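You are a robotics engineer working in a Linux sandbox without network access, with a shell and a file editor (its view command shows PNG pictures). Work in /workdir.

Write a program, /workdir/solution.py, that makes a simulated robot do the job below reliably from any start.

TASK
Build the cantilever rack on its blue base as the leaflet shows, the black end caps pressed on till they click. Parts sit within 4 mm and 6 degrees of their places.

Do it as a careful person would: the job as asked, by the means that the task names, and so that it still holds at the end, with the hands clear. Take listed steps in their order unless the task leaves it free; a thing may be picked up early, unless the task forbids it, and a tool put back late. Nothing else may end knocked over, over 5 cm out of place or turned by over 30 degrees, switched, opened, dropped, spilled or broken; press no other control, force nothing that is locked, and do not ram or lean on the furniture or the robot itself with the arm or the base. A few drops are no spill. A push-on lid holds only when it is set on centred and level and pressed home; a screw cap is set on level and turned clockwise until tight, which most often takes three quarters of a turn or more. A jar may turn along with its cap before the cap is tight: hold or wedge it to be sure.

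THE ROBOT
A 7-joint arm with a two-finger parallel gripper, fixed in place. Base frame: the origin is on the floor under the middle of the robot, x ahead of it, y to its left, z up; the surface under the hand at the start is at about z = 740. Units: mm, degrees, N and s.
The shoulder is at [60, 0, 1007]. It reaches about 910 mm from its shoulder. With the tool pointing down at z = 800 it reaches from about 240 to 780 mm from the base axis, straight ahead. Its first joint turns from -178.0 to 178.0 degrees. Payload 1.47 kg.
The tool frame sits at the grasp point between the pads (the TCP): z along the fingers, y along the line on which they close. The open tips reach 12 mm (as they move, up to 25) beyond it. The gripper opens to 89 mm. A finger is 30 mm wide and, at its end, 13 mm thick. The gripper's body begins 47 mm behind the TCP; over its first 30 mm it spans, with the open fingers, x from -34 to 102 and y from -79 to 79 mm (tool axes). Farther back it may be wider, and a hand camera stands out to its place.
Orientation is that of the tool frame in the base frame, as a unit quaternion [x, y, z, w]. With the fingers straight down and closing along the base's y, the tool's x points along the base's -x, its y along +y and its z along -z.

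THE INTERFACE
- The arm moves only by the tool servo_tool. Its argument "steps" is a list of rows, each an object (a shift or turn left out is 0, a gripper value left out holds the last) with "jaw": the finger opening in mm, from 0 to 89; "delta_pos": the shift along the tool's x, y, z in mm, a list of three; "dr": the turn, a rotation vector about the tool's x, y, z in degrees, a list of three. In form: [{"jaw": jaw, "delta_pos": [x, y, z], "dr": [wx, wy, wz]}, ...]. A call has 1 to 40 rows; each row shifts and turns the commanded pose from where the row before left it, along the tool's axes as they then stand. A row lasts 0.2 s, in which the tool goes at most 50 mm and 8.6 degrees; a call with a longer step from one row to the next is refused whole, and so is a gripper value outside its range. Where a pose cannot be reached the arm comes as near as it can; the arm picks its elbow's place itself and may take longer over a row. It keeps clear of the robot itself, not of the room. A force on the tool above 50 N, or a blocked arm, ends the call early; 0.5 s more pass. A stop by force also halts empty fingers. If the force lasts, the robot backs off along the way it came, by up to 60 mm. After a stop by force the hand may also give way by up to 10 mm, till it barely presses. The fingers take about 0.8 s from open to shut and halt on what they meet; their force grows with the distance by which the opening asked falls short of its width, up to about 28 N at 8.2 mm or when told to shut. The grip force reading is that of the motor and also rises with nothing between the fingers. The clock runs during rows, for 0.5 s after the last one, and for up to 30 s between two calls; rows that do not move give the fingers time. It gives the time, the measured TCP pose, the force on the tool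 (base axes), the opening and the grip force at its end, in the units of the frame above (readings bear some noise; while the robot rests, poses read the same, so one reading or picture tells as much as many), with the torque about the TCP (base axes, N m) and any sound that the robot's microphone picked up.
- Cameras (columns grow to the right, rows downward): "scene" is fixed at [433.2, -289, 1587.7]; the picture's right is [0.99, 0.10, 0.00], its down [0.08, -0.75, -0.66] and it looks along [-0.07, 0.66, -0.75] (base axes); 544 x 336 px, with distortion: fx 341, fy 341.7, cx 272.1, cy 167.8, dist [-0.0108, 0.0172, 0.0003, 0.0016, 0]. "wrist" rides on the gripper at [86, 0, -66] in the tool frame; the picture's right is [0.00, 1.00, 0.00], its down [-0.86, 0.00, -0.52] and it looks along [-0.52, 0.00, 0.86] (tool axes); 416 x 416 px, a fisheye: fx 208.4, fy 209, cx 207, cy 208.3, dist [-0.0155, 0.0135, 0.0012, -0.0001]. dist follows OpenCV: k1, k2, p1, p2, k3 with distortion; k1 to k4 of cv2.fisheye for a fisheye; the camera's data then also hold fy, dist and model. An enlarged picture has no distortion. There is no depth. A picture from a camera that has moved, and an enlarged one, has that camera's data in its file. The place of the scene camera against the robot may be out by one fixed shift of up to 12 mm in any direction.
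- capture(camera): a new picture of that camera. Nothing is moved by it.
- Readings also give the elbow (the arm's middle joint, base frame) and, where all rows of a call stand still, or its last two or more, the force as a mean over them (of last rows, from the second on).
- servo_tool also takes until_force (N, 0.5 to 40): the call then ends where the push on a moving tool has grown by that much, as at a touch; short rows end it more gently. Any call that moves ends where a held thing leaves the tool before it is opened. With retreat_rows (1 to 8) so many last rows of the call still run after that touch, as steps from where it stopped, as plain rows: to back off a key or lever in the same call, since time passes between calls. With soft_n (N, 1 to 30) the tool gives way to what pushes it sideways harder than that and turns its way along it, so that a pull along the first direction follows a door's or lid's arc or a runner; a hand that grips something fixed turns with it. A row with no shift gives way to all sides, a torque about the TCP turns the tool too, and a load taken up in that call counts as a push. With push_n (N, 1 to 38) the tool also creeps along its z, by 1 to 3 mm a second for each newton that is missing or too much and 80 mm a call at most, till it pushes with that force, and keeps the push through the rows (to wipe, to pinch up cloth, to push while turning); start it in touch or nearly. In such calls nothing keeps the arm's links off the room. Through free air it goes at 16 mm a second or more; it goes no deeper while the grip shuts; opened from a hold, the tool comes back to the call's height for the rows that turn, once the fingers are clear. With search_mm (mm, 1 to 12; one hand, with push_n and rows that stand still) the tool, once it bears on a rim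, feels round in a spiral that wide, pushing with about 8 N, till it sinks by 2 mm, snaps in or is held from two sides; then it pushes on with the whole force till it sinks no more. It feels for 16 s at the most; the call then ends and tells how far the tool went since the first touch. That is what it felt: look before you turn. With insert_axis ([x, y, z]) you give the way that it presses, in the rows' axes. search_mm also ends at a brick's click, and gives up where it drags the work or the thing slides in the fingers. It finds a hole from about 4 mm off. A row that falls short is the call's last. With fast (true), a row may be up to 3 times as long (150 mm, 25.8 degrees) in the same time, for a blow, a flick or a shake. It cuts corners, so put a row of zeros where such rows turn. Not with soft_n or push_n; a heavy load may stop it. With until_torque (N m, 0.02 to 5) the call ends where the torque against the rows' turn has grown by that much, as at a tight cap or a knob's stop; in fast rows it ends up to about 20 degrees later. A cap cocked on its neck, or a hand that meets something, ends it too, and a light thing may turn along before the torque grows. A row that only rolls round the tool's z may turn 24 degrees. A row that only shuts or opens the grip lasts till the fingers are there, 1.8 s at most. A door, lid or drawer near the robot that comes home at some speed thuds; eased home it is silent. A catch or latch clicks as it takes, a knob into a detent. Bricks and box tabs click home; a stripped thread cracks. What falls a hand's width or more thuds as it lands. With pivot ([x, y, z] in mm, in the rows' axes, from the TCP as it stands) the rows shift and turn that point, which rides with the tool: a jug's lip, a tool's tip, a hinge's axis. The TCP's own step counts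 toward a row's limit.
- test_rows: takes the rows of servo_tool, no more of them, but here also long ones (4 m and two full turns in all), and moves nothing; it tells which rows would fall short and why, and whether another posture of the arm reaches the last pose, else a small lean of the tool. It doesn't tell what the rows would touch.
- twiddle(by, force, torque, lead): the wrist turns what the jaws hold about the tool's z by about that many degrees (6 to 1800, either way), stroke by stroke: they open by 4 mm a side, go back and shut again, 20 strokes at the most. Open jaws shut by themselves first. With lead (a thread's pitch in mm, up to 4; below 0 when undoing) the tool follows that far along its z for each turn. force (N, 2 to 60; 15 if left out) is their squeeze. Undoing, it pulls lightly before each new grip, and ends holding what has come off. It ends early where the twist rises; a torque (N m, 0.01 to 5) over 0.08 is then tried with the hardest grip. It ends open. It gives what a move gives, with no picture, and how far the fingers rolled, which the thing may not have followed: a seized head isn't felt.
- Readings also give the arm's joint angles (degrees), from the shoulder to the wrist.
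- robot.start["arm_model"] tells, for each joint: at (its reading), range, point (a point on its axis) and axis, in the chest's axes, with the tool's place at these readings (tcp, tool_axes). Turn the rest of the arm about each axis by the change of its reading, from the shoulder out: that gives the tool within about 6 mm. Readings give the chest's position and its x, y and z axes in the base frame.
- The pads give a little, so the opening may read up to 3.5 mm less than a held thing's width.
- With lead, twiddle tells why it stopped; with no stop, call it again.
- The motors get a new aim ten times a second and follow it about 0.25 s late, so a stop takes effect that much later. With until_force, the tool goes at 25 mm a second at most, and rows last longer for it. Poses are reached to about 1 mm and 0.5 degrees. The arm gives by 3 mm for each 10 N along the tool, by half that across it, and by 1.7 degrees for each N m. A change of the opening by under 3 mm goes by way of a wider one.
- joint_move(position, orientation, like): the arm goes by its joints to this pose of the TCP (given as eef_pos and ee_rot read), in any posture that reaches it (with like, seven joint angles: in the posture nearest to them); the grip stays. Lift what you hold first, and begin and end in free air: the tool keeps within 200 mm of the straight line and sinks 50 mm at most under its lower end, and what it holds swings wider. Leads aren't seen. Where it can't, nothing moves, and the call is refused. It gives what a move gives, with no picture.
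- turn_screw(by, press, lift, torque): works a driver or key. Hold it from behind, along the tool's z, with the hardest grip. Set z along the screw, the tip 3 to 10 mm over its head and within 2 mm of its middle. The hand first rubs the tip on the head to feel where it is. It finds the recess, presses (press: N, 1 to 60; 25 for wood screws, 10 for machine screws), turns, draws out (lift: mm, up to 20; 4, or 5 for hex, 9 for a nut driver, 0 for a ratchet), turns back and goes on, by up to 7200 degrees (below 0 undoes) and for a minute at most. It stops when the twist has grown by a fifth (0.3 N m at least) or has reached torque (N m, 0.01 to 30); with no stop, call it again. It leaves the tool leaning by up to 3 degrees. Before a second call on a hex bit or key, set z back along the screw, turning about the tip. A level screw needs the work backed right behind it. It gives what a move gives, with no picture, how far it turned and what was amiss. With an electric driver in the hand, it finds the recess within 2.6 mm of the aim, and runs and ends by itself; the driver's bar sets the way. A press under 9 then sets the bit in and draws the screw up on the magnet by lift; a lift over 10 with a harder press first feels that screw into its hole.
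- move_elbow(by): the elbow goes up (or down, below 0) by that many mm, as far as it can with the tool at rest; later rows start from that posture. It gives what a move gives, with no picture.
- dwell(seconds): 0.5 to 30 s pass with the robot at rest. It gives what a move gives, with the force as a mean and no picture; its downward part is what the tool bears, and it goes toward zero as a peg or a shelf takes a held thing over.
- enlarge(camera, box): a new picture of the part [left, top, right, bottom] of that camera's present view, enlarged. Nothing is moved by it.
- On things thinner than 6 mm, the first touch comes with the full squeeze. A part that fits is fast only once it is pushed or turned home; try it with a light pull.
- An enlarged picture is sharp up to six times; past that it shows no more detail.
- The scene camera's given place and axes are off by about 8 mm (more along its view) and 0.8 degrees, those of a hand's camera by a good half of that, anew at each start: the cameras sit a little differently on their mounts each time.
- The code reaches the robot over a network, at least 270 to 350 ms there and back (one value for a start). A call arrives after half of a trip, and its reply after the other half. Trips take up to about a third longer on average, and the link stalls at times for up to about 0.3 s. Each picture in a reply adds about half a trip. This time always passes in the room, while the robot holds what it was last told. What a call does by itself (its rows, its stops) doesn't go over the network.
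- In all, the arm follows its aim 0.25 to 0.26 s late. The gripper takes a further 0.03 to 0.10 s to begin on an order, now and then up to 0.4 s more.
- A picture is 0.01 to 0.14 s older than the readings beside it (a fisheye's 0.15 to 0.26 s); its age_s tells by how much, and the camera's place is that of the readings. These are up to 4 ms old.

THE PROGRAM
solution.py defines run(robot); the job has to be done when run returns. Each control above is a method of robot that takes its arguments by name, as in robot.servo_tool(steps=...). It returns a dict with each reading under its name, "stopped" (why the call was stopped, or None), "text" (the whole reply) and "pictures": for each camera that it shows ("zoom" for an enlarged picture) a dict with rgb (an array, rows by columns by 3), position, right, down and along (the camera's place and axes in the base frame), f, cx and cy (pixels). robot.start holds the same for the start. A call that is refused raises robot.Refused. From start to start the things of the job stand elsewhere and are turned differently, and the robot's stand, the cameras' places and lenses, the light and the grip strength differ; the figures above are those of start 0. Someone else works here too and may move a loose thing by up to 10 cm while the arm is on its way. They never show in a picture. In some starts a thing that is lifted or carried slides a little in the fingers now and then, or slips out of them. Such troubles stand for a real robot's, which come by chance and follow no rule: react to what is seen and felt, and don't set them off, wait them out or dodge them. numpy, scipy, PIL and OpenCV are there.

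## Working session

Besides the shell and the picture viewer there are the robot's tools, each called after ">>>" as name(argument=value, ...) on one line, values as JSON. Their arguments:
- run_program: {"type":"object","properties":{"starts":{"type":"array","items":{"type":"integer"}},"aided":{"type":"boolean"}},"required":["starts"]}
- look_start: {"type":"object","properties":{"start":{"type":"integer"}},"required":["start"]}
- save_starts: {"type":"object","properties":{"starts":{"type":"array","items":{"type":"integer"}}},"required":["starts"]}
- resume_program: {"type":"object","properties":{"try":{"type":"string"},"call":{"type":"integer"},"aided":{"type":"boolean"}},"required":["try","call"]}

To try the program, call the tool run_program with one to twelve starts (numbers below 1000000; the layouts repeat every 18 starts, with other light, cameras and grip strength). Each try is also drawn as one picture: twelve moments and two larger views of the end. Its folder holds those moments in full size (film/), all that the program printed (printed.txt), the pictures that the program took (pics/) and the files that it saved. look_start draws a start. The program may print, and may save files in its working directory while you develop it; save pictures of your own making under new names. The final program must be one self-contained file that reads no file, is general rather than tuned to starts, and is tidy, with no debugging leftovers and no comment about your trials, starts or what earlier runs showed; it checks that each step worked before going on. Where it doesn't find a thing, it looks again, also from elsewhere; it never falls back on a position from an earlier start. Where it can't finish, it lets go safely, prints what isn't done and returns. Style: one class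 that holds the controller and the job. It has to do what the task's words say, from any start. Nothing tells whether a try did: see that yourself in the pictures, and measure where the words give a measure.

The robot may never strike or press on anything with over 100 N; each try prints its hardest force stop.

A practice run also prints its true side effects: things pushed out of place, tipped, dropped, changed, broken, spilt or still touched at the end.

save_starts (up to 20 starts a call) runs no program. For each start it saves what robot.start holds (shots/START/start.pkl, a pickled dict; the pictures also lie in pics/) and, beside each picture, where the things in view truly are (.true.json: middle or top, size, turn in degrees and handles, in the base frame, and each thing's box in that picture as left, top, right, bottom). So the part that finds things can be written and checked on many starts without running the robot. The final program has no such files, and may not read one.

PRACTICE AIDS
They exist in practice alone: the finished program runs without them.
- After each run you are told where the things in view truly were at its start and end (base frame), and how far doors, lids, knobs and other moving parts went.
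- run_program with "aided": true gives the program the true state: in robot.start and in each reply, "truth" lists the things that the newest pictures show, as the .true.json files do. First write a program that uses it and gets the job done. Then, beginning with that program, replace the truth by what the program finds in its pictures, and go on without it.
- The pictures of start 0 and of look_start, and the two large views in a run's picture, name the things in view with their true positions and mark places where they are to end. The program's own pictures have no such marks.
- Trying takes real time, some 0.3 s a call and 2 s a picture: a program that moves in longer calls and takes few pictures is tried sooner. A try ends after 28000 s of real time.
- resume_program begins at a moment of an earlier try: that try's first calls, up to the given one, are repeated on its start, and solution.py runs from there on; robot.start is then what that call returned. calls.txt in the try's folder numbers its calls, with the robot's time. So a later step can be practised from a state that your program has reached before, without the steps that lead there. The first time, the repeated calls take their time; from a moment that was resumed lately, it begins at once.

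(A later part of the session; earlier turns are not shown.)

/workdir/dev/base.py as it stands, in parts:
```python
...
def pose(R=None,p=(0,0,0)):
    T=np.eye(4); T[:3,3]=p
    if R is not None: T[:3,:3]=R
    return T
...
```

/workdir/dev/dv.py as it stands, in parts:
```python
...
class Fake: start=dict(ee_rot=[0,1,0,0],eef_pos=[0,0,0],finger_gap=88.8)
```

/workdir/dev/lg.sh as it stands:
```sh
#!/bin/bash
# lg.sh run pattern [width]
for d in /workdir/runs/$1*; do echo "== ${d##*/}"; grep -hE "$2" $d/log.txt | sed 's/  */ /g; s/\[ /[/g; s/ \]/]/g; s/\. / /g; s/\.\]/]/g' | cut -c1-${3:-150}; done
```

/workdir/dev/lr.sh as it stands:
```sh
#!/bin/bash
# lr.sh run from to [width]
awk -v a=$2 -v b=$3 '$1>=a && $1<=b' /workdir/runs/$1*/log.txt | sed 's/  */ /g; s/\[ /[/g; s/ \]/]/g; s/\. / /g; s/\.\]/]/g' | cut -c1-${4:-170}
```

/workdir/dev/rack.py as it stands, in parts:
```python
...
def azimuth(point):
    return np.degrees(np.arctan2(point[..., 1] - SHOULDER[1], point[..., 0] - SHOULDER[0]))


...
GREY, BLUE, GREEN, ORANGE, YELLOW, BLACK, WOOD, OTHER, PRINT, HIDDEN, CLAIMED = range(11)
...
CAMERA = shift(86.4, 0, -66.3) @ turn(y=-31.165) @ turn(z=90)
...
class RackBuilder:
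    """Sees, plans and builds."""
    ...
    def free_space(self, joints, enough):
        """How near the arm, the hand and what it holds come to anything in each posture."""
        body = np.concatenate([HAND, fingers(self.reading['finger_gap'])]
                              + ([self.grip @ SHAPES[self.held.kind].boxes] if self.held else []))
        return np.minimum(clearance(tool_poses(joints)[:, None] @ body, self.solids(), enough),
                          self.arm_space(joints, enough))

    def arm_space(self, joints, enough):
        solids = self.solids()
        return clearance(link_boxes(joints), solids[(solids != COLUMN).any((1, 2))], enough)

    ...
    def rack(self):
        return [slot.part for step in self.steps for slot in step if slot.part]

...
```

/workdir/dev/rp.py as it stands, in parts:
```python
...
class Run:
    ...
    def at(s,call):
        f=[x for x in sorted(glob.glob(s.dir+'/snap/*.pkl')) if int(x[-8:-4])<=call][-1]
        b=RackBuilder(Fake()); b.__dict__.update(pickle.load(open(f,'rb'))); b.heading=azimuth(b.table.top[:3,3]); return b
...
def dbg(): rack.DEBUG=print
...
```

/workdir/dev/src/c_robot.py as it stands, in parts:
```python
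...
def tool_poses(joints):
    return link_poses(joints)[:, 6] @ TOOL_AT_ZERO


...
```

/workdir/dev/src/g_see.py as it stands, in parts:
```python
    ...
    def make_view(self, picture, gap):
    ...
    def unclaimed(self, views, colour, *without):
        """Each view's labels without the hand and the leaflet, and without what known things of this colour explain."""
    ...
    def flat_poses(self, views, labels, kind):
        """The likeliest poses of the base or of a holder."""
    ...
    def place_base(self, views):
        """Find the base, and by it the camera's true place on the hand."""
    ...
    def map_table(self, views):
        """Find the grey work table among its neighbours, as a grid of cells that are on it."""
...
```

View /workdir/runs/043_start618/film.png

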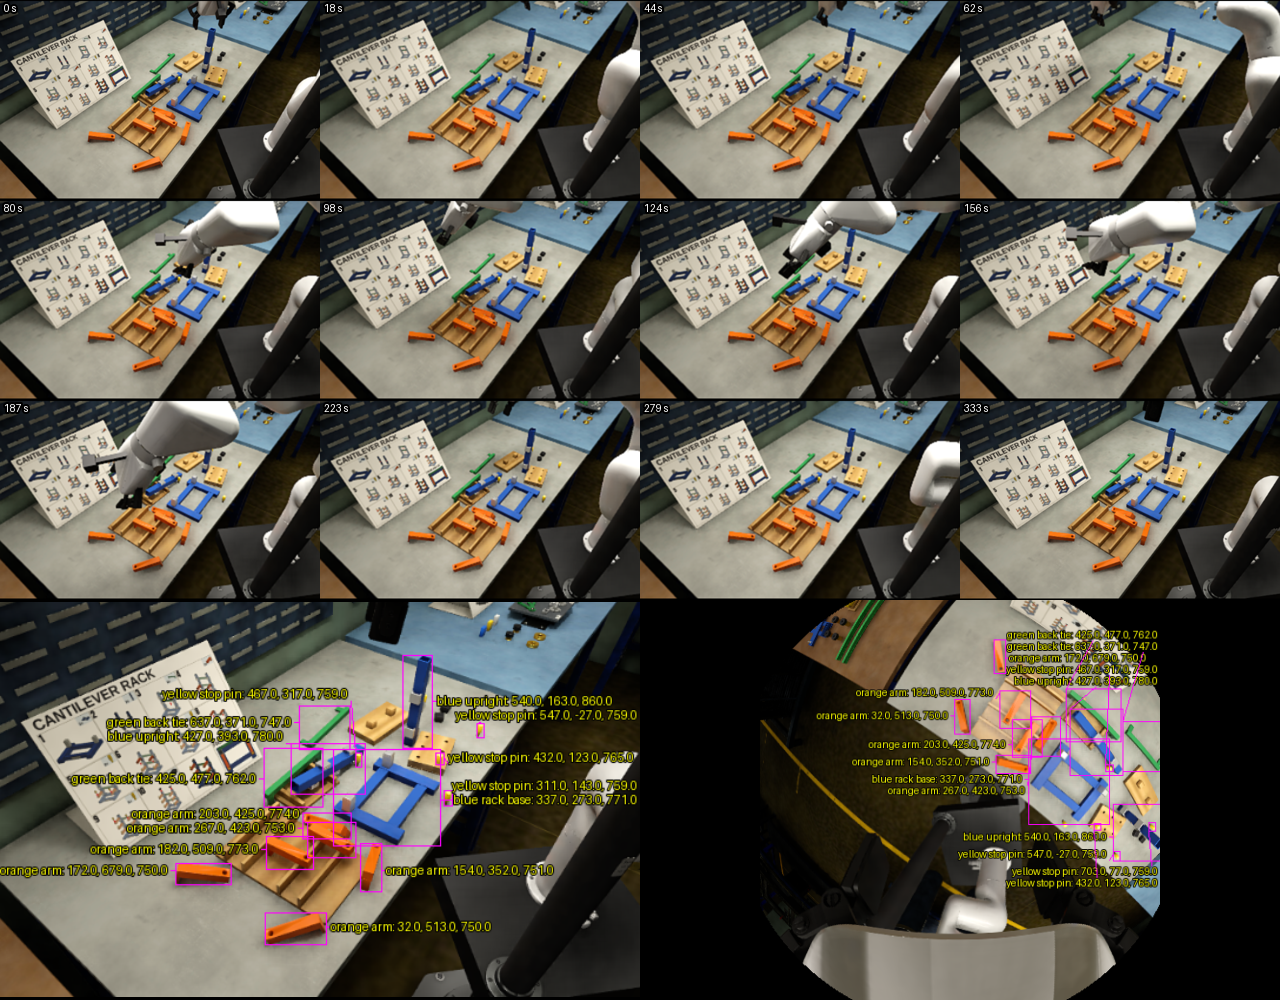

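```bash
cd /workdir/dev; cat ../runs/043_start618/log.txt | cut -c1-170 | head -20; cat t62.py; cat rp.py; grep -n "def place_base" -A32 src/g_see.py;  grep -n "def flat_poses" -A32 src/g_see.py; grep -n "def appraise" -A40 src/g_see.py
```

```text
# stock-taking from the first survey's pictures
from rp import *
import re
def one(name):
    r=Run(name); c=int(next(l for l in open(r.dir+'/log.txt') if ' mount ' in l).split()[0])
    f=sorted(glob.glob(r.dir+'/snap/*.pkl'))[0]; b=r.at(int(f[-8:-4])); b.greys=[]; old=b.things
    b.things=[t for t in old if t.kind in('leaflet','base')]; V=[b.make_view(p,p['gap']) for p in r.P if p['call']<=c][3:]
    t0=time.time(); un=b.update(V); T=r.L[0]['truth'] if r.L[0].get('truth') else r.truth(5)
    T=[x for l in r.L[:c] for x in (l.get('truth') or [])]; tf=truthfn(lambda:T); sh=[];err=[]
    for t in b.things:
        if t.kind=='pin' or t.kind in HOLDERS:
            S=b.sights(V,t.kind,t.pose,t); a=b.appraise(t.kind,t.pose,S,b.unclaimed(V,SHAPES[t.kind].colours[0],t),(2,),t); ar,ri,ga=b.coverage(t.kind,t.pose,S).T
            sh.append((t.kind,a.share,ga.sum()/ar.sum()))
        if t.kind=='pin': err.append(min(np.linalg.norm(t.pose[:3,3]-x['centre']) for x in T if x['name'].endswith('pin')))
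    m=lambda k:np.round(np.min([s[1:] for s in sh if s[0].endswith(k)] or [[0,0]],0),2)
    print(name,'grey',np.percentile(np.array(b.greys)[:,0],[50,90]).round(),'missing',b.missing(),b.shortfall(),[h for h in HOLDERS if not b.all_of(h)],'pin',m('pin'),'err %.1f'%max(err+[0]),'holder',m('holder'),flush=True)
if __name__=='__main__':
    from multiprocessing import Pool
    with Pool(2) as p: p.map(one,sys.argv[1:],1)
from dv import *
import os
class Run:
    def __init__(s,name):
        s.dir=glob.glob(f'/workdir/runs/{name}*')[-1]; s.P,s.L=pickle.load(open(s.dir+'/data.pkl','rb'))
    def at(s,call):
        f=[x for x in sorted(glob.glob(s.dir+'/snap/*.pkl')) if int(x[-8:-4])<=call][-1]
        b=RackBuilder(Fake()); b.__dict__.update(pickle.load(open(f,'rb'))); b.heading=azimuth(b.table.top[:3,3]); return b
    def views(s,b,a,c): return [b.make_view(p,p['gap']) for p in s.P if a<=p['call']<=c]
    def rgb(s,call): return min(s.P,key=lambda p:abs(p['call']-call))['rgb']
    def truth(s,call): return next(l['truth'] for l in s.L[call-1::-1] if l.get('truth'))
def dbg(): rack.DEBUG=print
class Done(Exception): pass
class Replay:
    class Refused(Exception): pass
    def __init__(s,r,k,end): s.r=r; s.k=k; s.end=end; s.start=dict(pictures=dict(wrist=dict(f=208.4,cx=207,cy=208.3,rgb=np.zeros((416,416,3))))); s.truth=None
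    def __getattr__(s,name):
        def f(**a):
            if s.k>=s.end: raise Done('end')
            l=s.r.L[s.k]; s.k+=1
            if l['call']!=name: raise Done('diverged at %d: %s for %s'%(s.k,name,l['call']))
            if 'refused' in l: raise s.Refused(l['refused'])
            s.truth=l.get('truth') or s.truth
            return dict(l,pictures={'zoom':next((p for p in s.r.P if p['call']==s.k),None)})
        return f
def truthfn(get):
    def truth(kind,pose,tool=None):
        c=[x for x in get() or [] if x['name'].endswith(kind)]
        if not c: return ''
        p=pose[:3,3]+(31*UP if kind=='base' else 0); t=min(c,key=lambda x:np.linalg.norm(x['centre']-p))
        e=(p-t['centre'])@(np.eye(3) if tool is None else tool[:3,:3])
        return 'T%s tilt %.0f/%.0f'%(e.round(1),np.degrees(np.arccos(np.clip(pose[2,2],-1,1))),t['tilt'])
    return truth
def replay(r,call,end=None,cls=None):
    f=[x for x in sorted(glob.glob(r.dir+'/snap/*.pkl')) if int(x[-8:-4])<call][-1]
    b=(cls or RackBuilder)(Fake()); b.__dict__.update(pickle.load(open(f,'rb'))); b.heading=azimuth(b.table.top[:3,3]); R=b.robot=Replay(r,int(f[-8:-4]),end or call)
    rack.TRUTH=truthfn(lambda:R.truth); rack.LOG=lambda *a:print(R.k,*a)
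    try:
        while True:
            try: b.advance()
            except Stuck as e: print('STUCK',e)
    except Done as e: print(e)
    return b
205:    def place_base(self, views):
206-        """Find the base, and by it the camera's true place on the hand."""
207-        labels = self.unclaimed(views, BLUE)
208-        trials = []
209-        for pose in self.flat_poses(views, labels, 'base')[:2]:
210-            self.mount = CAMERA
211-            pose = self.calibrate(pose, views, (16, 12, 8, 5, 3))
212-            trials.append((self.appraise('base', pose, self.sights(views, 'base', pose), labels, (2,)), self.mount))
213-        best, self.mount = max(trials, key=lambda trial: trial[0].score, default=(None, CAMERA))
214-        return best and best.sound and self.add('base', best.pose)
215-
216-    def plausibility(self, kind, pose, *without):
217-        """Less for a part that is sunk into other things, and less if they don't bear it up."""
218-        if kind not in PARTS:
219-            return 1.0
220-        form = SHAPES[kind]
221-        solid = np.concatenate([self.scenery(*without)[0], GROUND[None]])
222-        solid = solid[box_distance(pose[None, :3, 3], solid)[0] < form.reach + 5]
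223-        if len(solid) == 0:
224-            return 0.5
225-        points = moved(pose, np.vstack([form.edge, form.face]))
226-        distance = box_distance(points, solid).min(1)
227-        touching = (points[distance < 3.5] - moved(pose, form.centre[None]))[:, :2].astype(np.float32)
228-        borne = len(touching) > 2 and cv2.pointPolygonTest(cv2.convexHull(touching), (0.0, 0.0), True) > -3
229-        return 0.95 ** max(-distance.min() - 2, 0) * (1 if borne else 0.75)
230-
231-    def appraise(self, kind, pose, sights, labels, reaches, *without):
232-        """Fit the thing from this pose on, and tell how well the views bear it out."""
233-        form = SHAPES[kind]
234-        pose, share = self.fit(kind, pose, sights, reaches, leeway(kind, pose))
235-        area, right, gain = self.coverage(kind, pose, sights, labels).T
236-        showing = ((right > 0.4 * area) & (right > 0.03 * form.area.sum())).sum()
237-        score = gain.sum() * (0.1 + share) * self.plausibility(kind, pose, *without)
165:    def flat_poses(self, views, labels, kind):
166-        """The likeliest poses of the base or of a holder."""
167-        form = SHAPES[kind]
168-        spread = np.arange(-160, 161, 9.0)
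169-        samples = np.array(list(product(spread, spread, [form.boxes[0, 2, 3]])))
170-        outside = box_distance(samples, form.boxes).min(1)
171-        inner, ring = outside < 0, (outside > 4) & (outside < 14)
172-        volume = self.likelihood(views, labels, VOTES[form.colours[0]], *self.over_table([1.7 * samples[0, 2]]))
173-        weights = inner / inner.sum() - 0.6 * ring / ring.sum()
174-        poses = self.sweep(volume, samples[inner | ring] * (1, 1, 0), weights[inner | ring], np.arange(0, 180, 5))
175-        return [pose @ turn(z=half) for pose in poses for half in (0, 180)]
176-
177-    def find_holders(self, views):
178-        """Find the wooden holders that aren't known yet, the clearest first, since they look much alike."""
179-        while True:
180-            labels = self.unclaimed(views, WOOD)
181-            fits = [(self.appraise(kind, pose, self.sights(views, kind, pose), labels, (10, 10, 5, 3, 2)), kind)
182-                    for kind in HOLDERS if not self.all_of(kind) for pose in self.flat_poses(views, labels, kind)]
183-            fits = [(fit.score * fit.share, fit.pose, kind) for fit, kind in fits if fit.sound]
184-            if not fits:
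185-                return
186-            _, pose, kind = max(fits, key=lambda fit: fit[0])
187-            self.add(kind, pose)
188-
189-    def follow_holders(self, views, spot, reach):
190-        """Correct the poses of the holders near a spot, and look round for those that have been pushed aside."""
191-        for thing in [thing for thing in self.things if thing.kind in HOLDERS]:
192-            kind = thing.kind
193-            if box_distance(spot[None], thing.pose @ SHAPES[kind].boxes).min() < reach:
194-                sights, labels = self.sights(views, kind, thing.pose, thing), self.unclaimed(views, WOOD, thing)
195-                here = self.appraise(kind, thing.pose, sights, labels, (4, 3, 2))
196-                poses = [thing.pose] + self.flat_poses(views, labels, kind) if here.share < 0.45 else []
197-                fits = [self.appraise(kind, pose, sights, labels, (12, 10, 5, 3, 2))
231:    def appraise(self, kind, pose, sights, labels, reaches, *without):
232-        """Fit the thing from this pose on, and tell how well the views bear it out."""
233-        form = SHAPES[kind]
234-        pose, share = self.fit(kind, pose, sights, reaches, leeway(kind, pose))
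235-        area, right, gain = self.coverage(kind, pose, sights, labels).T
236-        showing = ((right > 0.4 * area) & (right > 0.03 * form.area.sum())).sum()
237-        score = gain.sum() * (0.1 + share) * self.plausibility(kind, pose, *without)
238-        if kind == 'cap' and pose[2, 2] < 0.9:
239-            score *= 0.7
240-        sound = share > 0.35 and showing >= 2 and gain.sum() > 0.3 * area.sum()
241-        sound &= moved(pose, form.vertices)[:, 2].min() > TABLE_Z - 6
242-        DEBUG(kind, pose[:3, 3], pose[2, :3], round(share, 2), showing, round(gain.sum() / (area.sum() + 1), 2), self.plausibility(kind, pose, *without), int(score))
243-        return SimpleNamespace(pose=pose, share=share, score=score, sound=sound)
244-
245-    def best_variant(self, kind, pose, sights, labels, *without):
246-        """The best fit among the poses in which the part's main piece fills the same space."""
247-        spine, _, variants = SPINES[kind]
248-        poses = [pose @ spine @ variant @ inverse(spine) for variant in variants]
249-        if kind == 'cap':
250-            poses += [shift(x, y) @ pose for pose in poses if pose[2, 2] > 0.9 for x, y in 1.2 * CORNERS[::2, :2]]
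251-        if kind == 'cap' or (kind == 'upright' and abs(pose[2, 2]) > 0.98):
252-            poses = [self.lowered(kind, pose, *without) for pose in poses]
253-        odds = [self.plausibility(kind, pose, *without) for pose in poses]
254-        fits = [self.appraise(kind, pose, sights, labels, (4, 3, 2), *without)
255-                for pose, chance in zip(poses, odds) if chance > 0.5 * max(odds)]
256-        return max(fits, key=lambda fit: fit.score)
257-
258-    def lowered(self, kind, pose, *without):
259-        """The pose moved up or down till the thing rests on the table or on a holder."""
260-        boxes, colours = self.scenery(*without)
261-        rises = TABLE_Z - moved(pose, SHAPES[kind].vertices)[:, 2].min() + np.arange(0, 40, 2.0)
262-        poses = np.array([shift(z=rise) @ pose for rise in rises])
263-        return poses[(clearance(poses[:, None] @ SHAPES[kind].boxes, boxes[colours == WOOD], 0) > -1.5).argmax()]
264-
265-    def rough_poses(self, kind, seed, views, labels):
266-        """A few poses near the seed in which the part lies within what all views show of its colour."""
267-        form = SHAPES[kind]
268-        pitch = np.clip(form.reach / 20, 2.5, 6)
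269-        spine, leans, _ = SPINES[kind]
270-        room = form.reach + 10
271-        low = np.r_[seed[:2] - 2 * room, max(TABLE_Z - 1.5 * pitch, seed[2] - 2 * form.reach - 10)]
```

```bash
cd /workdir/dev; ./lr.sh 043_start617 595 612; ./lr.sh 043_start617 872 905; sed -n '877,880p' ../runs/043_start617/calls.txt | cut -c1-300;  ./lg.sh 043_start617 "STUCK|ODD|REFUSED|errand|UNSEAT|examine| inspect |END|shoved|pushed" 150 | tail -n +48 | head -50
```

```text
595 997s confirm pin [-0.4 0 0.8 0 0.1 0] 0.87 [1 0.9] T[-0.9 -0.1 0.3] tilt 0/0
596 999s trim 0 [0.1 0.6 0.4] [0.2 0.1 -0.2]
597 1001s took [0.5 -0.5 -0.1 0.2 0.1 -0.2] 14.0 28.1
601 1007s grip pin [0.2 -0.6 1 -1.3] 0.79 0.83 0.45 T[-0.7 0.5 -1] tilt 0/0 G[-10 -1 28]
601 1007s plan pin 1.7 [286 457 903] [-4 -0 29] [0.5 -0 -0.9] [74 26 0 88 -21 88 139] 
602 1016s ODD {'the wrist leant on something, up to 23 N': ''}
605 1021s grip pin [0.6 -0.3 0.2 -1] 0.83 0.84 0.29 T[0.9 0.2 -0.8] tilt 0/0 G[-11 -0 28]
605 1021s bearer arm [-0.3 0 -0 -0 0 -0.3] 0.18 T[33.7 -15.1 -4.9] tilt 0/2
609 1028s trim 3 [-0.3 -0.3 -1.2] [0.1 0.3 0.1]
610 1030s in [-0.5 -0 20.5 0 0.5 0] [-0.3 -1 3.1] stopped in row 3: 
611 1054s felt [3.7 3.1 4.8 -0.1 0.4 0.2] [-0.2 -0.2 2.5] stopped in row 3: it sank and bears again, or is held from two sides; 
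612 1056s in [3.2 2.8 4.6 0.1 0.6 0] [0 -0.5 3.4] stopped in row 3: 
872 1524s stock [] [('cap', array([512., 288., 750]), ''), ('cap', array([173., 420., 750]), '')]
872 1533s plan pin 0.1 [401 509 747] [-22 26 20] [0.9 -0.1 0.5] [63 59 0 60 -25 77 -141] 
879 1551s STUCK a move was stopped: the force on the tool passed its limit at 109 N (the readings are from after the stop); the commanded pose is now the measured one
889 1567s holder tie holder 0.21 0.79 True [-28.4 -9.9]
889 1567s search [385.8 518.1 856.2] []
889 1576s plan pin 0.6 [401 509 747] [-20 12 27] [0.8 -0.1 0.6] [65 59 0 64 -33 79 31] 
901 1600s confirm pin [0 -0.2 -0.4 0.1 -0 0] 0.86 [1 0.9] T[-0.8 -0.5 0.1] tilt 90/90
902 1602s ODD {'the wrist leant on something, up to 10 N': ''}
903 1604s ODD {'the wrist leant on something, up to 10 N': ''}
903 1604s pushed [-26.3 15.6 0.3] [0.1 1 1] None
877 1639.4 s enlarge
878 1643.2 s joint_move
879 1646.0 s joint_move
880 1649.4 s joint_move
1437 2340s inspect [-54.1 -31.6 -0.3 -0 -0 51.5] 0.59 True T[0 0.1 0.1] tilt 0/0
1456 2367s errand cap [164.2 414.3 749.6]
1510 2439s STUCK the arm slipped out of the fingers
1589 2566s STUCK the pin slipped out of the fingers
1715 2730s ODD {'heard': 'snap'}
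1742 2754s ODD {'heard': 'snap'}
1756 2765s inspect [-0.2 0.1 0 0 0 0.1] 0.53 True T[-0.1 0.3 0.2] tilt 0/0
1767 2774s examine pin [0 0 0 -0 0 0] 0.0 False T?
1779 2784s examine pin [-0.7 -1.5 5 -0 0 -0] 0.0 False T[1.5 11 41.8] tilt 1/43
1792 2795s examine arm [4.9 0.9 -3.6 21.2 -3 21.8] 0.18 False T[3.4 0.6 4.4] tilt 22/37
1820 2823s errand arm [226.8 464.9 790.1]
1843 2877s STUCK the pin slipped out of the fingers
1873 2909s errand arm [273.2 429.1 776.1]
1938 3022s errand pin [126.6 487.2 761.3]
2070 3172s errand pin [126.8 487 761.2]
2101 3210s errand pin [-110.5 517.5 759.1]
2131 3236s errand pin [-103.1 516.5 758.3]
2161 3263s errand pin [-102.9 516.1 758.7]
2191 3289s errand pin [-102.3 516.4 758.8]
```

```bash
cd /workdir/dev; export OMP_NUM_THREADS=1 OPENBLAS_NUM_THREADS=1; cat > /tmp/q1.py <<'EOF'
import sys; sys.path.insert(0,'/workdir/dev')
from rp import *
r=Run('043_start617')
for k in range(599,605):
    l=r.L[k-1]; print(k,l['call'],np.round(l.get('joint angles',[0]),1),l.get('eef_pos'),{a:b for a,b in l.get('args',{}).items() if a!='steps'})
print(r.L[601].keys()); print(r.L[601].get('text','')[:900])
b=r.at(601)
j0=np.array(r.L[600]['joint angles']); j1=np.array(r.L[601]['joint angles'])
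J=j0+np.linspace(0,1,21)[:,None]*(j1-j0)
print(b.held and b.held.kind)
print(b.arm_space(J,80).round()); print(b.free_space(J,80).round()); print(tool_poses(J)[:,:3,3].round())
for t in b.rack(): print(t.kind,t.pose[:3,3].round())
EOF
python3 /tmp/q1.py; sed -n 1,58p src/c_robot.py; sed -n 100,129p src/c_robot.py
```

```text
599 servo_tool [24.4 54.9  1.6 65.8 -0.8 29.4 -1.6] [775.2, 342.5, 848.2] {'until_force': 16}
600 dwell [24.4 54.9  1.6 65.8 -0.8 29.3 -1.6] [775.2, 342.5, 847.8] {'seconds': 0.5}
601 enlarge [0] None {'camera': 'wrist', 'box': [159, 218, 265, 323]}
602 joint_move [ 83.7  57.1  -4.   35.5 -16.2 110.6 138.6] [222.4, 575.3, 941.7] {'position': [222.45391803323213, 575.2274170957529, 941.7904483888888], 'like': [82.25054644811178, 57.160232163448725, 0.05470585130248651, 35.31263426628305, -18.978194739693663, 111.08164038025522, 139.50532125646345], 'orientation': [0.8349697749706194, -0.4857480602137516, 0.22342867461744262, 0.1302072357543293]}
603 joint_move [ 74.7  24.9  -0.7  83.4 -20.7  93.6 137.5] [283.6, 460.7, 975.4] {'position': [283.47489554240235, 460.8350129872632, 975.5801410191618], 'like': [74.1878033142466, 24.823597154562155, -0.0006212803633331987, 83.42188290041464, -20.877063158005086, 93.55464376599514, 137.31319343777818], 'orientation': [0.8349697532810105, -0.4857480653854849, 0.2234286955758915, 0.1302073195844338]}
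604 dwell [ 74.8  25.   -0.7  83.2 -20.7  93.6 137.5] [283.6, 461.1, 975.5] {'seconds': 0.5}
dict_keys(['stopped', 'text', 'time', 'eef_pos', 'ee_rot', 'force', 'moment', 'finger_gap', 'gripper_force', 'joint angles', 'elbow', 'the wrist leant on something, up to 23 N', 'chest position', 'chest axes', 'call', 'args', 'truth'])
time: 1090.6
eef_pos: [222.4, 575.3, 941.7]
ee_rot: [0.834, -0.486, 0.225, 0.13]
force: [-1.1, -0.3, 0.1]
moment: [0.01, 0.02, -0.01]
finger_gap: 14.0
gripper_force: 28.0
joint angles: [83.7, 57.1, -4.0, 35.5, -16.2, 110.6, 138.6]
elbow: [94.4, 273.6, 1121.9]
the wrist leant on something, up to 23 N
chest position: [0.1, -0.1, 1007.2]
chest axes: [[1.0, 0.0001, 0.0], [-0.0001, 1.0, 0.0], [0.0, 0.0, 1.0]]

# ---------------------------------------------------------------- the robot

JOINT_POINTS = np.array([[60, 0, 1007], [60, 0, 1007], [60, 0, 1300], [112.5, 0, 1300],
                         [35, 0, 1642.5], [35, 0, 1642.5], [-41, 0, 1739.5]])
TOOL_AT_ZERO = shift(-41, 0, 1889.25) @ turn(z=180)
JOINT_LOW = np.array([-175, -116, -175, -3, -175, -95, -175.0])
JOINT_HIGH = np.array([175, 118, 175, 171, 175, 178, 175.0])
LINKS = ((2, box((5, 165), 70, (1130, 1355))), (3, box((15, 162), (-120, 0), (1250, 1430))),
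         (3, box((-12, 82), 47, (1350, 1530))), (4, box((-8, 78), (-108, 0), (1500, 1686))),
         (4, box((-8, 78), (0, 66), (1580, 1686))), (5, box((-84, 35), 48, (1595, 1712))))
POLE = box((-121, -69), (149, 201), (TABLE_Z, 1900))
COLUMN = box((-5, 125), 65, (TABLE_Z, 1070))
TABLE = box(600, 350, (0, 2 * TABLE_Z))
GROUND = box(1500, 1500, (TABLE_Z - 200, TABLE_Z))
CAMERA = shift(86.4, 0, -66.3) @ turn(y=-31.165) @ turn(z=90)
HAND = np.array([box(25, 51, (-75, -47)), box(38, 50, (-155, -75)), box(6, 80, (-90, -45)),
                 box((-54, -30), 17, (-122, -85)), shift(91, 0, -83) @ turn(y=-31) @ box(12.5, 12.5, 12.5),
                 shift(57, 0, -110) @ turn(y=-33) @ box(30, 5, 5), box(52, 52, (-190, -155))])
WIDE_OPEN = 88.0


def fingertip(gap):
    """How far the fingers reach beyond the tool's origin at this opening."""
    return np.sqrt(55 ** 2 - (gap / 2 - 9) ** 2) - 29.7


def fingers(gap, stroke=0.0):
    """The boxes of both fingers in the tool's frame, from the tips back, as they shut by this stroke."""
    tip = max(fingertip(gap), fingertip(gap - stroke))
    steps = ((7.5, 10, 0), (12, 25, 10), (17, 42, 25), (31, 72, 42))
    return np.array([box(16, sorted((side * (gap - stroke) / 2, side * (gap / 2 + thick))), (tip - back, tip - front))
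                     for thick, back, front in steps for side in (-1, 1)])


def link_poses(joints):
    """For each row of joint angles, how each of the seven links has moved from the zero posture."""
    angles = np.radians(joints)
    steps = np.tile(np.eye(4), (len(joints), 7, 1, 1))
    for k in range(7):
        i, j = (2, 0) if k % 2 else (0, 1)
        steps[:, k, i, i] = steps[:, k, j, j] = np.cos(angles[:, k])
        steps[:, k, j, i] = np.sin(angles[:, k])
        steps[:, k, i, j] = -steps[:, k, j, i]
        steps[:, k, :3, 3] = JOINT_POINTS[k] - steps[:, k, :3, :3] @ JOINT_POINTS[k]
        if k:
            steps[:, k] = steps[:, k - 1] @ steps[:, k]
    return steps


def tool_poses(joints):
    return link_poses(joints)[:, 6] @ TOOL_AT_ZERO


def link_boxes(joints):
    links = link_poses(joints)
    return np.stack([links[:, k] @ bounds for k, bounds in LINKS], axis=1)

    return joints


def awkwardness(joints):
    """A cost for postures near the joints' limits or near a straight elbow or wrist; infinite too near."""
    spare = np.minimum(joints - JOINT_LOW, JOINT_HIGH - joints).min(1)
    cost = (np.maximum(30 - spare, 0) / 12) ** 2 + (np.maximum(55 - joints[:, 3], 0) / 15) ** 2
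    cost += (np.maximum(22 - joints[:, 5], 0) / 12) ** 2 + (joints[:, 2] / 45) ** 2
    cost += (np.maximum(-35 - joints[:, 1], 0) / 15) ** 2 + (joints[:, 4] / 150) ** 2
    return np.where((spare > 7) & (joints[:, 3] > 30) & (joints[:, 5] > 4), cost, np.inf)


def in_reach(targets):
    return np.linalg.norm(targets[:, :3, 3] - 247 * targets[:, :3, 2] - SHOULDER, axis=1) < 725


def postures(targets, heading):
    """The most comfortable joint angles for each tool pose, and their cost, for work that lies towards heading."""
    best, cost = np.zeros((len(targets), 7)), np.full(len(targets), np.inf)
    for swing in (0, 20, -20, 40, -40, 60, -60):
        todo = np.flatnonzero(in_reach(targets) & (cost > 0.5 + (swing / 45) ** 2))
        if len(todo):
            joints, reached = solve_joints(targets[todo], first_guess(targets[todo], swing), 10)
            price = np.where(reached, awkwardness(joints), np.inf)
            price += np.maximum(45 - clearance(link_boxes(joints), POLE[None], 45), 0) / 5
            price += 2 * np.clip(np.abs(joints[:, 0] - heading) - 120, 0, 20)
            better = price < cost[todo]
            best[todo[better]], cost[todo[better]] = joints[better], price[better]
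    return best, cost
Traceback (most recent call last):
  File "/tmp/q1.py", line 8, in <module>
    j0=np.array(r.L[600]['joint angles']); j1=np.array(r.L[601]['joint angles'])
                ~~~~~~~~^^^^^^^^^^^^^^^^
KeyError: 'joint angles'
```

```bash
cd /workdir/dev; export OMP_NUM_THREADS=1 OPENBLAS_NUM_THREADS=1; cat > /tmp/q2.py <<'EOF'
import sys; sys.path.insert(0,'/workdir/dev')
from rp import *
r=Run('043_start618'); b=RackBuilder(Fake())
V=[b.make_view(p,p['gap']) for p in r.P]
print([p['call'] for p in r.P]); print(np.array(b.greys).round()[::6])
b.heading=45; b.map_table(V[:3]); 
dbg()
for n in (24,len(V)):
    W=V[3:n]; b.mount=CAMERA
    lab=b.unclaimed(W,BLUE); ps=b.flat_poses(W,lab,'base')
    print([(p[:2,3].round(),round(azimuth(p[:3,0]))) for p in ps])
    print(b.place_base(W))
EOF
python3 /tmp/q2.py; grep -n "def sweep" -A22 src/g_see.py; grep -n "def calibrate" -A30 src/g_see.py
```

```text
[4, 7, 10, 13, 16, 19, 22, 25, 28, 31, 34, 37, 40, 43, 46, 49, 52, 55, 58, 61, 64, 67, 70, 73, 76, 79, 82, 85, 88, 91, 94, 97, 100, 103, 107, 110, 113, 116, 119, 122, 125, 128, 131, 134, 137, 140, 143, 146, 149, 152, 155, 158, 161, 164, 167, 170, 173, 176, 179, 182, 185, 188, 191, 194, 197, 200, 204, 207]
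[[248. 244. 222.]
 [255. 254. 233.]
 [254. 251. 225.]
 [254. 250. 223.]
 [251. 247. 222.]
 [253. 249. 219.]
 [251. 243. 218.]
 [254. 253. 223.]
 [249. 244. 219.]
 [252. 249. 222.]
 [253. 250. 223.]
 [248. 244. 222.]]
[(array([342., 276.]), 179), (array([342., 276.]), -179), (array([408., 348.]), 179), (array([408., 348.]), -179), (array([348., 252.]), 179), (array([348., 252.]), -179)]
base [337.09 274.02 740.17] [ 0. -0.  1.] 0.46 2 -0.1 1.0 -4504
base [337.02 273.89 740.25] [ 0. -0.  1.] 0.5 3 -0.04 1.0 -2012
False
[(array([336., 282.]), 179), (array([336., 282.]), -179), (array([402., 354.]), 179), (array([402., 354.]), -179), (array([360., 264.]), 179), (array([360., 264.]), -179)]
base [336.9  274.07 740.18] [ 0. -0.  1.] 0.48 2 -0.1 1.0 -5325
base [336.79 273.99 740.27] [-0. -0.  1.] 0.54 2 -0.06 1.0 -3299
False
125:    def sweep(self, volume, samples, weights, headings):
126-        """The few poses flat on the table at which weighted samples meet the most in a volume over its cells."""
127-        padded = np.pad(np.moveaxis(volume, 2, 0), ((0, 0), (60, 60), (60, 60))).astype(np.float32)
128-        rows, columns = self.table.within.shape
129-        scores = np.zeros((len(headings), rows, columns), np.float32)
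130-        for score, heading in zip(scores, headings):
131-            for (i, j, k), weight in zip(np.rint(moved(turn(z=heading), samples) / CELL).astype(int), weights):
132-                score += np.float32(weight) * padded[k, 60 + i:60 + i + rows, 60 + j:60 + j + columns]
133-        scores *= self.table.within
134-        poses = []
135-        while len(poses) < 3 and scores.max() > 0:
136-            k, i, j = np.unravel_index(scores.argmax(), scores.shape)
137-            poses.append(shift(*self.table.cells[i, j]) @ turn(z=headings[k]))
138-            scores[np.abs(headings - headings[k]) < 20, max(i - 3, 0):i + 4, max(j - 3, 0):j + 4] = 0
139-        return poses
140-
141-    def find_leaflet(self, views):
142-        """The leaflet stands where the views from before it all show print, and agree on that print."""
143-        heights, heading = CELL * np.arange(46), self.heading - 90
144-        points = np.float32(self.table.cells[:, :, None] + UP * heights[:, None])
145-        normal = np.float32((turn(z=heading) @ LEAFLET_LEAN)[:3, 2])
146-        sums = squares = 0
147-        for view in views:
87:    def calibrate(self, pose, views, reaches):
88-        """Fit the camera's place on the hand together with the base's pose, and give that pose."""
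89-        holds = block_diag(FLAT, firmness((5, 5, 9, 0.5, 0.5, 0.5)))
90-        for reach in reaches:
91-            sights = self.sights(views, 'base', pose, *self.all_of('base'), count=12)
92-            table = self.edge_evidence('base', pose, sights, reach)[0]
93-            drift = np.r_[difference(levelled(pose), pose), difference(CAMERA, self.mount)]
94-            step = robust_step(table[:, :12], *table[:, 12:].T, holds, drift)
95-            self.mount, pose = stepped(self.mount, step[6:]), stepped(pose, step[:6])
96-        return pose
97-
98-    def unclaimed(self, views, colour, *without):
99-        """Each view's labels without the hand and the leaflet, and without what known things of this colour explain."""
100-        boxes, colours = self.scenery(*without)
101-        labels = {}
102-        for view in views:
103-            eye = view.tool @ self.mount
104-            label = labels[view] = view.label.copy()
105-            known = boxes if colour == BLACK else boxes[colours == colour]
106-            label[(label == colour) & outline_mask(view, eye, known, 2.5)] = CLAIMED
107-            for leaflet in self.all_of('leaflet'):
108-                label[outline_mask(view, eye, leaflet.pose @ LEAFLET_TILES, 2.5)] = CLAIMED
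109-            label[outline_mask(view, eye, view.hand, 2)] = HIDDEN
110-        return labels
111-
112-    def likelihood(self, views, labels, votes, corner, pitch, size):
113-        """The mean vote of the views at each point of a grid."""
114-        table = np.float32(np.c_[votes, np.arange(CLAIMED + 1) != HIDDEN])
115-        total = np.zeros((*size, 2), np.float32)
116-        for view in views:
117-            total += spread_over(view, view.tool @ self.mount, table[labels[view]], corner, pitch, size)
```

```bash
cd /workdir/dev; export OMP_NUM_THREADS=1 OPENBLAS_NUM_THREADS=1; sed -i 's/r.L\[600\]/r.L[599]/' /tmp/q1.py; python3 /tmp/q1.py | tail -42; sed -n 1,75p src/d_vision.py; grep -n "def make_view" -A32 src/g_see.py
```

```text
gripper_force: 28.0
joint angles: [83.7, 57.1, -4.0, 35.5, -16.2, 110.6, 138.6]
elbow: [94.4, 273.6, 1121.9]
the wrist leant on something, up to 23 N
chest position: [0.1, -0.1, 1007.2]
chest axes: [[1.0, 0.0001, 0.0], [-0.0001, 1.0, 0.0], [0.0, 0.0, 1.0]]
pin
[77. 74. 71. 66. 51. 48. 46. 43. 38. 39. 42. 45. 48. 51. 55. 61. 80. 80. 80. 78. 71.]
[61. 60. 59. 59. 46. 45. 30. 33. 35. 37. 42. 38. 35. 43. 52. 61. 70. 69. 80. 78. 71.]
[[776. 342. 849.]
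 [754. 372. 848.]
 [731. 401. 847.]
 [707. 427. 847.]
 [681. 451. 848.]
 [654. 473. 849.]
 [627. 493. 851.]
 [599. 511. 853.]
 [570. 527. 856.]
 [541. 541. 860.]
 [512. 553. 864.]
 [483. 563. 869.]
 [453. 571. 875.]
 [424. 578. 881.]
 [394. 582. 888.]
 [365. 585. 896.]
 [336. 587. 904.]
 [307. 586. 913.]
 [278. 584. 922.]
 [250. 581. 932.]
 [222. 576. 942.]]
base [336. 367. 740.]
upright [387. 456. 882.]
upright [386. 276. 883.]
tie [407. 366. 817.]
tie [407. 366. 917.]
arm [325. 457. 799.]
arm [323. 277. 800.]
pin [286. 457. 826.]
pin [285. 277. 826.]
arm [325. 457. 877.]
arm [322. 277. 876.]
pin [282. 277. 902.]

# ---------------------------------------------------------------- pictures

def table_colour(rgb, guess, tolerance):
    """The colour of the grey table in this picture: that of the pixels with nearly the tint of the guess."""
    pixels = cv2.blur(rgb, (3, 3))[::3, ::3].reshape(-1, 3)
    light = pixels / guess
    alike = (np.ptp(light, axis=1) < tolerance * light.mean(1)) & (light.mean(1) > 0.6)
    return np.median(pixels[alike], axis=0) if alike.mean() > 0.06 else guess


def pale_tops(washed, yellow):
    """The washed-out pixels that belong to yellow things: they lie in a small patch together with strong yellow."""
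    tops = np.zeros(washed.shape, np.uint8)
    for mask in (yellow, cv2.morphologyEx(np.uint8(yellow | washed), cv2.MORPH_CLOSE, np.ones((3, 3)))):
        for contour in cv2.findContours(np.uint8(mask), cv2.RETR_EXTERNAL, cv2.CHAIN_APPROX_SIMPLE)[0]:
            x, y, width, height = cv2.boundingRect(contour)
            if max(width, height) < len(mask) / 4 and yellow[y:y + height, x:x + width].sum() > 5 + width * height / 20:
                cv2.fillConvexPoly(tops, cv2.convexHull(contour), 1)
    return washed & (cv2.dilate(tops, np.ones((3, 3))) > 0)


def colour_labels(rgb, grey):
    """The colour of each pixel. Hues are taken in linear light, where glare changes them least."""
    smooth = cv2.GaussianBlur(rgb.astype(np.float32), (0, 0), 0.6)
    light = smooth / grey.astype(np.float32)
    hue = (cv2.cvtColor(light ** 2.2, cv2.COLOR_RGB2HSV)[..., 0] + 20) % 360 - 20
    value, chroma = light.max(2), np.ptp(light, axis=2)
    pure = chroma / (value + 1e-6)
    tinge = cv2.GaussianBlur(light[..., 2] - light[..., 1], (0, 0), 1.2)
    bluish = tinge > np.interp(value, (0.45, 0.75, 0.85), (0.008, 0.012, 0.024))
    label = np.full(hue.shape, OTHER, np.uint8)
    label[pure < 0.16] = GREY
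    dark = ((value < 0.45) & (chroma < 0.07)) | ((value < 0.85) & (pure < 0.16) & bluish)
    label[dark | ((cv2.morphologyEx(np.uint8(dark), cv2.MORPH_CLOSE, np.ones((3, 3))) > 0) & (value < 0.7))] = BLACK
    label[(hue > 222) & (hue < 250) & (pure > 0.24) & (chroma > 0.055)] = BLUE
    label[(hue > 90) & (hue < 150) & (pure > 0.22) & (chroma > 0.04)] = GREEN
    warm = (hue < 68) & (pure > 0.16) & (chroma > 0.1)
    label[warm] = WOOD
    creamy = smooth[..., 1] - smooth[..., 2] - 0.5 * (grey[1] - grey[2])
    washed = (smooth[..., 1] > 238) & (smooth[..., 2] > 150) & ((creamy > 22) | ((pure > 0.11) & (hue < 120)))
    label[washed] = WOOD
    yellow = warm & (hue > 45 - 18 * pure) & ((pure > 0.36) | (hue > 56)) & (value > 0.4) & ~washed
    label[yellow | pale_tops(washed | (smooth.min(2) > 240), yellow & (pure > 0.4))] = YELLOW
    label[warm & (pure > 0.3) & (hue < 4.5 + 12.5 * value)] = ORANGE
    glaring = hue < np.interp(smooth[..., 0], (150, 200, 230, 247), (0, 20.5, 24.5, 26.5))
    label[warm & (pure > 0.2) & (value > 0.9) & glaring] = ORANGE
    return label


def project(view, eye, points):
    """The pixels at which a camera with the pose eye shows these points, and their depths."""
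    local = (points - eye[:3, 3]) @ eye[:3, :3]
    depth = np.maximum(local[..., 2], 1.0)
    return local[..., :2] / depth[..., None] * view.f + view.centre, depth


def labels_at(label, pixels):
    index = np.rint(pixels).astype(int)
    x, y = index[..., 0], index[..., 1]
    inside = (x >= 0) & (y >= 0) & (x < label.shape[1]) & (y < label.shape[0])
    return np.where(inside, label.ravel()[np.where(inside, y * label.shape[1] + x, 0)], HIDDEN)


def spread_over(view, eye, image, corner, pitch, size):
    """What a picture shows at each point of a grid (x, y, z); zero where the point is out of sight."""
    lens = np.array([[view.f, 0, view.centre[0]], [0, view.f, view.centre[1]], [0, 0, 1]])
    grid = lens @ (inverse(eye) @ frame(np.diag(pitch), corner))[:3]
    flat = grid[2, 0] * np.arange(size[0])[:, None] + grid[2, 1] * np.arange(size[1])
    layers = np.zeros((size[2], size[0], size[1], *image.shape[2:]), np.float32)
    for k, layer in enumerate(layers):
        plane = np.c_[grid[:, 1], grid[:, 0], grid[:, 3] + k * grid[:, 2]]
        cv2.warpPerspective(image, plane, (size[1], size[0]), layer, cv2.INTER_LINEAR | cv2.WARP_INVERSE_MAP)
        if flat.min() + plane[2, 2] < 20:
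            layer[flat + plane[2, 2] < 20] = 0
17:    def make_view(self, picture, gap):
18-        axes = np.array([picture['right'], picture['down'], picture['along']]).T
19-        tool = frame(Rotation.from_matrix(axes).as_matrix(), picture['position']) @ inverse(CAMERA)
20-        rgb = picture['rgb']
21-        if not self.greys:
22-            self.greys.append(table_colour(rgb[:len(rgb) * 3 // 5], np.array([150, 147, 137]), 0.2))
23-        grey = table_colour(rgb, np.median(self.greys, axis=0), 0.07) if picture['f'] > 130 else self.greys[0]
24-        self.greys.append(grey)
25-        return Record(
26-            tool=tool, f=picture['f'], centre=np.array([picture['cx'], picture['cy']]),
27-            tone=((rgb / grey) ** 1.6).astype(np.float32), label=colour_labels(rgb, grey),
28-            hand=tool @ np.concatenate([fingers(gap), HAND[[0, 2]]]))
29-
30-    def best_views(self, views, points, count):
31-        """The views that show the most of these points, and the most sharply."""
32-        merits = []
33-        for view in views:
34-            eye = view.tool @ self.mount
35-            pixels, depth = project(view, eye, points)
36-            shown = (labels_at(view.label, pixels) != HIDDEN) & np.isinf(ray_hits(eye[:3, 3], points, view.hand)).all(1)
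37-            merits.append(shown.mean() * np.sqrt(view.f / depth.mean()))
38-        return [views[k] for k in np.argsort(merits)[::-1][:count] if merits[k] > 0]
39-
40-    def sights(self, views, kind, pose, *without, count=6):
41-        """The best views of a thing, each with its camera's pose and the other boxes that lie in line with it."""
42-        boxes, colours = self.scenery(*without)
43-        result = []
44-        for view in self.best_views(views, moved(pose, SHAPES[kind].inside[:12]), count):
45-            eye = view.tool @ self.mount
46-            every = np.concatenate([boxes, view.hand])
47-            line = eye[:3, 3] + np.linspace(0.1, 1.2, 12)[:, None] * (pose[:3, 3] - eye[:3, 3])
48-            near = box_distance(line, every).min(0) < SHAPES[kind].reach + 45
49-            result.append((view, eye, every[near], np.r_[colours, [BLACK] * len(view.hand)][near]))
```

```bash
cd /workdir/dev; export OMP_NUM_THREADS=1 OPENBLAS_NUM_THREADS=1; cat > /tmp/q3.py <<'EOF'
import sys; sys.path.insert(0,'/workdir/dev')
from rp import *
r=Run('043_start618'); b=RackBuilder(Fake())
V=[b.make_view(p,p['gap']) for p in r.P[:16]]
pal=np.zeros((12,3),np.uint8)
for c,v in ((BLUE,(0,0,255)),(GREEN,(0,200,0)),(ORANGE,(255,120,0)),(YELLOW,(255,255,0)),(BLACK,(0,0,0)),(WOOD,(150,100,60)),(GREY,(180,180,180)),(OTHER,(255,0,255))): pal[c]=v
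ims=[]
for k in (3,6,9): ims.append(np.vstack([cv2.resize(r.P[k]['rgb'],(480,480)),cv2.resize(pal[V[k].label],(480,480),interpolation=0)]))
cv2.imwrite('/tmp/m.png',np.hstack(ims)[...,::-1])
EOF
python3 /tmp/q3.py
```

```text
(no output)
```

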